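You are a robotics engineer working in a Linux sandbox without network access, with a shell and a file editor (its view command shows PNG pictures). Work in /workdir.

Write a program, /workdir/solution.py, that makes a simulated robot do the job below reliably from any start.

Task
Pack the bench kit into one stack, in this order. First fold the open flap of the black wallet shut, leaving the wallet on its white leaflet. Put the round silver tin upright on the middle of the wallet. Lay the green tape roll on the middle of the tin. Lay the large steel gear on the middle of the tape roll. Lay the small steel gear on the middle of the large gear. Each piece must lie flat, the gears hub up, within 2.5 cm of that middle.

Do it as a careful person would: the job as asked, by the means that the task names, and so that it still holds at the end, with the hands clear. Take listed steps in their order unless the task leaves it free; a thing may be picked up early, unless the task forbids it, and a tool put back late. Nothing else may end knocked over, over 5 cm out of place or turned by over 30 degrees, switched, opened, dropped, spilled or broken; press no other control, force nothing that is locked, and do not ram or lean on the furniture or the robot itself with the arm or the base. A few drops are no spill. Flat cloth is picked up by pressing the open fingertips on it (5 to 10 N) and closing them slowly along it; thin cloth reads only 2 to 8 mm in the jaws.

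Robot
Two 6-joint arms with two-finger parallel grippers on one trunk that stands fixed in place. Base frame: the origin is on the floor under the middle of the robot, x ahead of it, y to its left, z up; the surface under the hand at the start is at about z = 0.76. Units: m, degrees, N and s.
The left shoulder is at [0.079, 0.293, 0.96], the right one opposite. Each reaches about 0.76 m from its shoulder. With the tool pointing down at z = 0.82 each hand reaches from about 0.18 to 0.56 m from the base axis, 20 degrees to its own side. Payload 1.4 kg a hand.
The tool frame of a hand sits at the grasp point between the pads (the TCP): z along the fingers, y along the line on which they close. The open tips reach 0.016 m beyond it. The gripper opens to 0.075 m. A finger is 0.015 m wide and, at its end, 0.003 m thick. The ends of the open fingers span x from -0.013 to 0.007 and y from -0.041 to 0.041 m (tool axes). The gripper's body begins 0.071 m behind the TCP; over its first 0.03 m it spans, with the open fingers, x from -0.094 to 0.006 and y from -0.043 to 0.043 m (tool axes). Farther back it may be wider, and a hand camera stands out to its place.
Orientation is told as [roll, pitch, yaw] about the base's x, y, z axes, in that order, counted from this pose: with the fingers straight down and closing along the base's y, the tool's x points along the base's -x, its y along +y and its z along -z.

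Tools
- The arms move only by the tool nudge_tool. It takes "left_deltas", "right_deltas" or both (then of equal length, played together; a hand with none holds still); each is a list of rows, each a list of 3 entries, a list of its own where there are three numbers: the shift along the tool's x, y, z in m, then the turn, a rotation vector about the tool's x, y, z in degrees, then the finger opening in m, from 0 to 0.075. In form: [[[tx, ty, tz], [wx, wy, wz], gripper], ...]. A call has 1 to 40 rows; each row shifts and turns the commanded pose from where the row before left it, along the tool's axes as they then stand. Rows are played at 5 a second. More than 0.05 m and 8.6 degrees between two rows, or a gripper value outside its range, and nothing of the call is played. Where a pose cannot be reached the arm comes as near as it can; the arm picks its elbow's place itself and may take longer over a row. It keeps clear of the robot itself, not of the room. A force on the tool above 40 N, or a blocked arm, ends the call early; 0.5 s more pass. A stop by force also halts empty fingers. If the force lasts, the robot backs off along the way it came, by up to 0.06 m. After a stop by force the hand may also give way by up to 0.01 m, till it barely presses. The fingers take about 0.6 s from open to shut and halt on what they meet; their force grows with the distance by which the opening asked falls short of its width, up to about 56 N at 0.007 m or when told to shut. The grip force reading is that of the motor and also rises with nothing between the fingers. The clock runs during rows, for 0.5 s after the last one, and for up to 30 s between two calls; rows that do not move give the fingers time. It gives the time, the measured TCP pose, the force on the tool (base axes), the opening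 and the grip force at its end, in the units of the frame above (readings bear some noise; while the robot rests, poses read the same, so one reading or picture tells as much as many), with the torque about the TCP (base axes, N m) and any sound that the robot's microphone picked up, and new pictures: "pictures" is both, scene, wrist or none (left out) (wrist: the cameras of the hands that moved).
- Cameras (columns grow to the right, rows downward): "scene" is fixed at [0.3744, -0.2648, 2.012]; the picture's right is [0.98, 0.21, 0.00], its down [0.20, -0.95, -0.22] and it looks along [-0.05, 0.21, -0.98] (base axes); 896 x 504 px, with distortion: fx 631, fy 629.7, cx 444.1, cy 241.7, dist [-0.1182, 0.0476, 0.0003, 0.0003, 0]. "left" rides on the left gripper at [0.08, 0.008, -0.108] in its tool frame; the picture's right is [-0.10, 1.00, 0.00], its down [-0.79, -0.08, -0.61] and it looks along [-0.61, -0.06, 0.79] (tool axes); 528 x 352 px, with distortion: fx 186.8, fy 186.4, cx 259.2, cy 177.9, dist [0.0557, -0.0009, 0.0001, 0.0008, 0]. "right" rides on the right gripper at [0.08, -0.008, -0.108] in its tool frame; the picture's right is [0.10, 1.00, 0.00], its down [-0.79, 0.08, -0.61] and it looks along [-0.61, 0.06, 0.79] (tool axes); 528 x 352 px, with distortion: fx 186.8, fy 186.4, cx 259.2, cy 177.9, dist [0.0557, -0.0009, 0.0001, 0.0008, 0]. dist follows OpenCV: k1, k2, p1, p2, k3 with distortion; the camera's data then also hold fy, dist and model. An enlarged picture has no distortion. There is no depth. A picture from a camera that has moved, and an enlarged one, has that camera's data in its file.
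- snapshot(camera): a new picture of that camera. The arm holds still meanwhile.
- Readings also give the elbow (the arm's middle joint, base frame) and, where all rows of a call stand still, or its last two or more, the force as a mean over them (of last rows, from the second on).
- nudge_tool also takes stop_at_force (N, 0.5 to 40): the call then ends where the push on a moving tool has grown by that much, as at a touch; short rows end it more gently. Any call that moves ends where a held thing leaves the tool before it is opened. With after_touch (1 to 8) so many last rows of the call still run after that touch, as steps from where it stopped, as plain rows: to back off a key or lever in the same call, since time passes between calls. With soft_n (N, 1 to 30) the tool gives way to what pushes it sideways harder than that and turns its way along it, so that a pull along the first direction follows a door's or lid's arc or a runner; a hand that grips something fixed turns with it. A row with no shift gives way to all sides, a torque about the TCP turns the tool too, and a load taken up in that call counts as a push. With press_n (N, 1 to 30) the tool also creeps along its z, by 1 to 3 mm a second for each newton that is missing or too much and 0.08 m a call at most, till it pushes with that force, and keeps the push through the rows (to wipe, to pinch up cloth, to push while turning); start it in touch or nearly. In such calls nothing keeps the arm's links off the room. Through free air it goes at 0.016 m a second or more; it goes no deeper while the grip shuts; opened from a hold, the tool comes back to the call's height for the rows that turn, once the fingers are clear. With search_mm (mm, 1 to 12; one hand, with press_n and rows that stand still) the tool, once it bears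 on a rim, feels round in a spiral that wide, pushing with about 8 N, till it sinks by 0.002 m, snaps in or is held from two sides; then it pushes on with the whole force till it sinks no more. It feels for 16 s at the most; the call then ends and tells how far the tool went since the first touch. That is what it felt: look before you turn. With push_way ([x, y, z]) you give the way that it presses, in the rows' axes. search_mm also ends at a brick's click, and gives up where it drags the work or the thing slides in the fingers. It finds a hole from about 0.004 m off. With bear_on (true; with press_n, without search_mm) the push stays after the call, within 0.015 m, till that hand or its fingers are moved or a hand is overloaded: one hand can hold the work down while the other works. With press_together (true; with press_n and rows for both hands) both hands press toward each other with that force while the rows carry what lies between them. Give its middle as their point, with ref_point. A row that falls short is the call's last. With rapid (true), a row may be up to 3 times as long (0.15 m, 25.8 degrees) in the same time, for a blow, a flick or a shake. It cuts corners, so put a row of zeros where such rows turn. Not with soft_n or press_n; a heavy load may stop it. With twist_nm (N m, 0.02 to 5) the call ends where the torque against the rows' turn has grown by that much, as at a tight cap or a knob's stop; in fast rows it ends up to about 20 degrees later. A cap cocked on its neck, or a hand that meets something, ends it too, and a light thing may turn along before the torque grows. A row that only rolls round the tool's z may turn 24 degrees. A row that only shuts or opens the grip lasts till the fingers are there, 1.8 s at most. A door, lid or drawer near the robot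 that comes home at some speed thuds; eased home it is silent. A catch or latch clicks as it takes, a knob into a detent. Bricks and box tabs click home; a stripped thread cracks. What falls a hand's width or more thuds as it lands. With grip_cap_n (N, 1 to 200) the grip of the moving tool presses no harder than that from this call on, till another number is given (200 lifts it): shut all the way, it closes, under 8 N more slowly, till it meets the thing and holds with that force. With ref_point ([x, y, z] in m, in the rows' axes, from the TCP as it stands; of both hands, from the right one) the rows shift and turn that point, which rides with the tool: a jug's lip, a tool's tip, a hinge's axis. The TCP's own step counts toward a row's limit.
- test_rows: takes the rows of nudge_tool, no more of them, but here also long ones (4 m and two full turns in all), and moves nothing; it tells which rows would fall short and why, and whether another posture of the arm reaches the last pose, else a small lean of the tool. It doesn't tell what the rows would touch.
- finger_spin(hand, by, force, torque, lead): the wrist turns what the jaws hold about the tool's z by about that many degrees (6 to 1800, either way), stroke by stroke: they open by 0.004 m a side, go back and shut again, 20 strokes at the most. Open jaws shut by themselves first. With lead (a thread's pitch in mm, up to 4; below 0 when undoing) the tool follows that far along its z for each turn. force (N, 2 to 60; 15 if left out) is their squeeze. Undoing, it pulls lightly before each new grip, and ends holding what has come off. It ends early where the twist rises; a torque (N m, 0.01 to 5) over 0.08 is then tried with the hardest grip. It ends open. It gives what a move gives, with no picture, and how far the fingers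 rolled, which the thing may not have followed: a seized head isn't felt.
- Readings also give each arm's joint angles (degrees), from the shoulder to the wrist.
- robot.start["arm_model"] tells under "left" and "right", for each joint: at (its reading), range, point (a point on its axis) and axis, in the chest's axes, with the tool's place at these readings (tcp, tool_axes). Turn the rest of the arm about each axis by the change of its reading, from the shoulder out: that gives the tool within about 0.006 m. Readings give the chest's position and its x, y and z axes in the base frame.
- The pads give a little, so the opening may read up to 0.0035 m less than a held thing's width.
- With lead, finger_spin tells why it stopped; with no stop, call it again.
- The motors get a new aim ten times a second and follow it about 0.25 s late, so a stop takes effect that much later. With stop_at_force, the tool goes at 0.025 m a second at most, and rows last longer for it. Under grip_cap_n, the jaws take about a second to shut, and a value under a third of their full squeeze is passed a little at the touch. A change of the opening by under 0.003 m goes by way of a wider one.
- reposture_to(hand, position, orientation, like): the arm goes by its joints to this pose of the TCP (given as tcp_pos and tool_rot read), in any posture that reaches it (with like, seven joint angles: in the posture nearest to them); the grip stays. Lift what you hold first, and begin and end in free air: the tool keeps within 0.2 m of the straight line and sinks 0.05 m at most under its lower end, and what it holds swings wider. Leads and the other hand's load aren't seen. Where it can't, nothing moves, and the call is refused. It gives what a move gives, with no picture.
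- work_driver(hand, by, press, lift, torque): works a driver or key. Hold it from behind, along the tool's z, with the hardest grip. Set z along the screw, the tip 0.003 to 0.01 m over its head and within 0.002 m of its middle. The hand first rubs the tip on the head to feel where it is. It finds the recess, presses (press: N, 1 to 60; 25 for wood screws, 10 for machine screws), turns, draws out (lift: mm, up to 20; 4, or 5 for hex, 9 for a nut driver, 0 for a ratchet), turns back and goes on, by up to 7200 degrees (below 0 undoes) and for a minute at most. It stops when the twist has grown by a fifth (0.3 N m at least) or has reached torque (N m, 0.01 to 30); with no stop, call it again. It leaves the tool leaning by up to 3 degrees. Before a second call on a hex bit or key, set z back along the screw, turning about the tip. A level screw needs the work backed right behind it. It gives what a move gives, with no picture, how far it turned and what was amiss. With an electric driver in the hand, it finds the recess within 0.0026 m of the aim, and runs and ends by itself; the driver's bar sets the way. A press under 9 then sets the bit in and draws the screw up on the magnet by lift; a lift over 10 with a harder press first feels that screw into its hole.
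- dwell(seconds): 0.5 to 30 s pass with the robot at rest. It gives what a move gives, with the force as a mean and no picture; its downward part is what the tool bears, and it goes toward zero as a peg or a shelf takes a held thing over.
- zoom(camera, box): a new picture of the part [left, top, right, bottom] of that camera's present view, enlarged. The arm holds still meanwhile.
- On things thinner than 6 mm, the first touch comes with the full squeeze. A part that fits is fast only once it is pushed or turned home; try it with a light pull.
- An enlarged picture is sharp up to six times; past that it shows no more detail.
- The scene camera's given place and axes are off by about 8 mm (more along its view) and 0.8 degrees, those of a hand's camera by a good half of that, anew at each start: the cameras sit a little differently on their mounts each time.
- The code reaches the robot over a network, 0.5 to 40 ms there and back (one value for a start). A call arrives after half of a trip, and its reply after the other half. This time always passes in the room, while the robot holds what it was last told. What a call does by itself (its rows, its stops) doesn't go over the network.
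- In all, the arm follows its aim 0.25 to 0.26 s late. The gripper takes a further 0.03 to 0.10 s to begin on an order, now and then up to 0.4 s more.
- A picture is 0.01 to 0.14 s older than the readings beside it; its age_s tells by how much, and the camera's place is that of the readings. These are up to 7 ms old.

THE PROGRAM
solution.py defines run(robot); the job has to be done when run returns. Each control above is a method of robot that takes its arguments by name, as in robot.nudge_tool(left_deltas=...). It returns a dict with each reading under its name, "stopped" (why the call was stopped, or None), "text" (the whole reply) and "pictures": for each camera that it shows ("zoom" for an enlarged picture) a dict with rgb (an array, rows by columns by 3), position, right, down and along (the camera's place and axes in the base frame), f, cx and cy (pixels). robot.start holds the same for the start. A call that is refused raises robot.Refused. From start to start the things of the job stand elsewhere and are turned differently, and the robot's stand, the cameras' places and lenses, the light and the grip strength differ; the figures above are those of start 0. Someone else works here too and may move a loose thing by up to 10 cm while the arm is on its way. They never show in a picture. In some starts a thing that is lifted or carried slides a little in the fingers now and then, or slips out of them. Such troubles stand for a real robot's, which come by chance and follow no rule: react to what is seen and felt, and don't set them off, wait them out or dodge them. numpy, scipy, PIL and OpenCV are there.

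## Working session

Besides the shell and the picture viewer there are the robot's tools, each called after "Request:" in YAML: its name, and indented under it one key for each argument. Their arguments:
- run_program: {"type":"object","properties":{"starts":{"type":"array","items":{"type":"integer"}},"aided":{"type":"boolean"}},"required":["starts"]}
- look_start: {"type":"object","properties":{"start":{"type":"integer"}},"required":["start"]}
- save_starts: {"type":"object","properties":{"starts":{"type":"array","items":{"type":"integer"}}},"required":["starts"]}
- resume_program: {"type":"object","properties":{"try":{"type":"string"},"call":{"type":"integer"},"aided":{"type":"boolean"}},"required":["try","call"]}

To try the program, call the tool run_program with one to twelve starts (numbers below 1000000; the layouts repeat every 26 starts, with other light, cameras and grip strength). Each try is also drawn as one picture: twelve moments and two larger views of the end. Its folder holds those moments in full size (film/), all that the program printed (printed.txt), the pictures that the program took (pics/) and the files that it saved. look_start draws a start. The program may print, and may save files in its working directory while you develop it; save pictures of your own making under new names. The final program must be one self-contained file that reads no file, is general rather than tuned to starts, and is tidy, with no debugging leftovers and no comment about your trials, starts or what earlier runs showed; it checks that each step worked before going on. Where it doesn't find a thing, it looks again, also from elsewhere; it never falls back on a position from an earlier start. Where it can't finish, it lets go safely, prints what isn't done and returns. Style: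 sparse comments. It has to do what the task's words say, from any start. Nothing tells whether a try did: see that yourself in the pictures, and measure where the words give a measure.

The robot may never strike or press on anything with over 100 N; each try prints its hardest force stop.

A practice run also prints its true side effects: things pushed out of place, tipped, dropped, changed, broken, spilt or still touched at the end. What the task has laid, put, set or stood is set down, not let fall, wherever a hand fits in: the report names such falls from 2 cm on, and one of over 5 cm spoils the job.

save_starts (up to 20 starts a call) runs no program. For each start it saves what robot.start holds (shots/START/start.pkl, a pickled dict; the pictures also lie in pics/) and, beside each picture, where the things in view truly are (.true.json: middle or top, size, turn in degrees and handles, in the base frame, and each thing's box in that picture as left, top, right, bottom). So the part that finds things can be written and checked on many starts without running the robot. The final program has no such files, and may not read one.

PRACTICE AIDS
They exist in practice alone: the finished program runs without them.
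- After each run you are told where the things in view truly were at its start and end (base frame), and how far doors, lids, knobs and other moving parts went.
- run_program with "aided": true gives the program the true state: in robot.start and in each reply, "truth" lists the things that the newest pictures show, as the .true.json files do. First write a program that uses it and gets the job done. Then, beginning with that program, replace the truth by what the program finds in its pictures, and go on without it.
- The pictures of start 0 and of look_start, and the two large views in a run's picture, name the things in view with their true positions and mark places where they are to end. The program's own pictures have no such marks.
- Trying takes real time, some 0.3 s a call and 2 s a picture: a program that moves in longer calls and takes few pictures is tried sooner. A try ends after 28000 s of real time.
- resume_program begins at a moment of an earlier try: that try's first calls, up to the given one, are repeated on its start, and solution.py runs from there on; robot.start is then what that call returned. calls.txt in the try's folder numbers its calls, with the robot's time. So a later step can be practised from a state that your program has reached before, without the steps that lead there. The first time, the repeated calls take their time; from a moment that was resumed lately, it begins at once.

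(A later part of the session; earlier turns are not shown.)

```bash
cd /workdir && ls && wc -l solution.py && head -50 solution.py
```

```text
__pycache__
a.txt
arm.py
b.txt
bench.pkl
build.py
built.py
dbg.py
dev.py
dev_solution.py
ends.py
exp
exp_solution.py
eyes.py
fits.pkl
fold.py
last.sh
lib0.py
m.png
m1.png
m2.png
mont.py
old
pics
plot.py
runs
shots
solution.py
srch.py
start0
summ.py
t_174.py
t_174b.py
t_174c.py
t_b2.py
t_bath.py
t_bench.py
t_body.py
t_brute.py
t_c.py
t_cal.py
t_cal2.py
t_chroma.py
t_crop.py
t_ctl.py
t_dim.py
t_fing.py
t_fing2.py
t_fit.py
t_gnd.py
t_gnd2.py
t_green.py
t_grip.py
t_grip_old.py
t_hand.py
t_jug.py
t_l1.py
t_l2.py
t_lag.py
t_lag2.py
t_lag3.py
t_lag4.py
t_lag5.py
t_lag6.py
t_lag7.py
t_marg.py
t_marg2.py
t_mk.py
t_near.py
t_near2.py
t_neg.py
t_one.py
t_pap.py
t_pap2.py
t_pap3.py
t_pinch.py
t_pl.py
t_pl2.py
t_plan.py
t_q.py
t_reach.py
t_refit.py
t_refit2.py
t_reg.py
t_regw.py
t_ring.py
t_scale.py
t_slide.py
t_slide2.py
t_small.py
t_small2.py
t_srch.py
t_stk.py
t_tab.py
t_tall.py
t_trk.py
t_und.py
t_view.py
t_w4.py
t_w5.py
t_w6.py
t_w7.py
t_w8.py
t_w9.py
t_wal.py
t_wal2.py
t_wal3.py
t_walk.py
task.py
vis.py
wal.py
1919 solution.py
"""Folds the wallet shut, then stacks the tin, the tape roll and both gears on it.

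Things are found by fitting edge models to the scene picture, and measured again with the
camera of the hand that is about to touch them. Lengths are in metres.
"""
from contextlib import suppress
from copy import copy
from functools import cached_property
from itertools import chain, product

import cv2
import numpy as np
from scipy.ndimage import gaussian_filter1d
from scipy.spatial import cKDTree
from scipy.spatial.transform import Rotation

UP = np.array([0.0, 0.0, 1.0])
TABLE = 0.76


def turn(vector):
    return cv2.Rodrigues(np.asarray(vector, float))[0]


def turn_of(matrix):
    return Rotation.from_matrix(matrix).as_rotvec()


def unit(v):
    return v / np.linalg.norm(v, axis=-1, keepdims=True)


def righting(a, b):
    """The least turn that takes one direction to another."""
    axis = np.cross(a, b)
    return axis * np.arctan2(np.linalg.norm(axis), a @ b) / max(np.linalg.norm(axis), 1e-9)


def blur(image, sigma):
    return cv2.GaussianBlur(image, (0, 0), sigma)


def sample(image, uv):
    uv = np.asarray(uv, np.float32)
    if not uv.size:
        return np.zeros(uv.shape[:-1] + image.shape[2:], image.dtype)
    flat = uv if uv.ndim == 3 else uv[None]
    values = cv2.remap(image, flat[..., 0], flat[..., 1], cv2.INTER_LINEAR)
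    return values if uv.ndim == 3 else values[0]
```

```bash
cd /workdir && python3 build.py /workdir/built.py && cmp built.py solution.py && echo same && cp solution.py old/solution_run056.py && grep -n "open(\|#D\|pickle\|import " solution.py
```

```text
1919 lines
same
6:from contextlib import suppress
7:from copy import copy
8:from functools import cached_property
9:from itertools import chain, product
11:import cv2
12:import numpy as np
13:from scipy.ndimage import gaussian_filter1d
14:from scipy.spatial import cKDTree
15:from scipy.spatial.transform import Rotation
```

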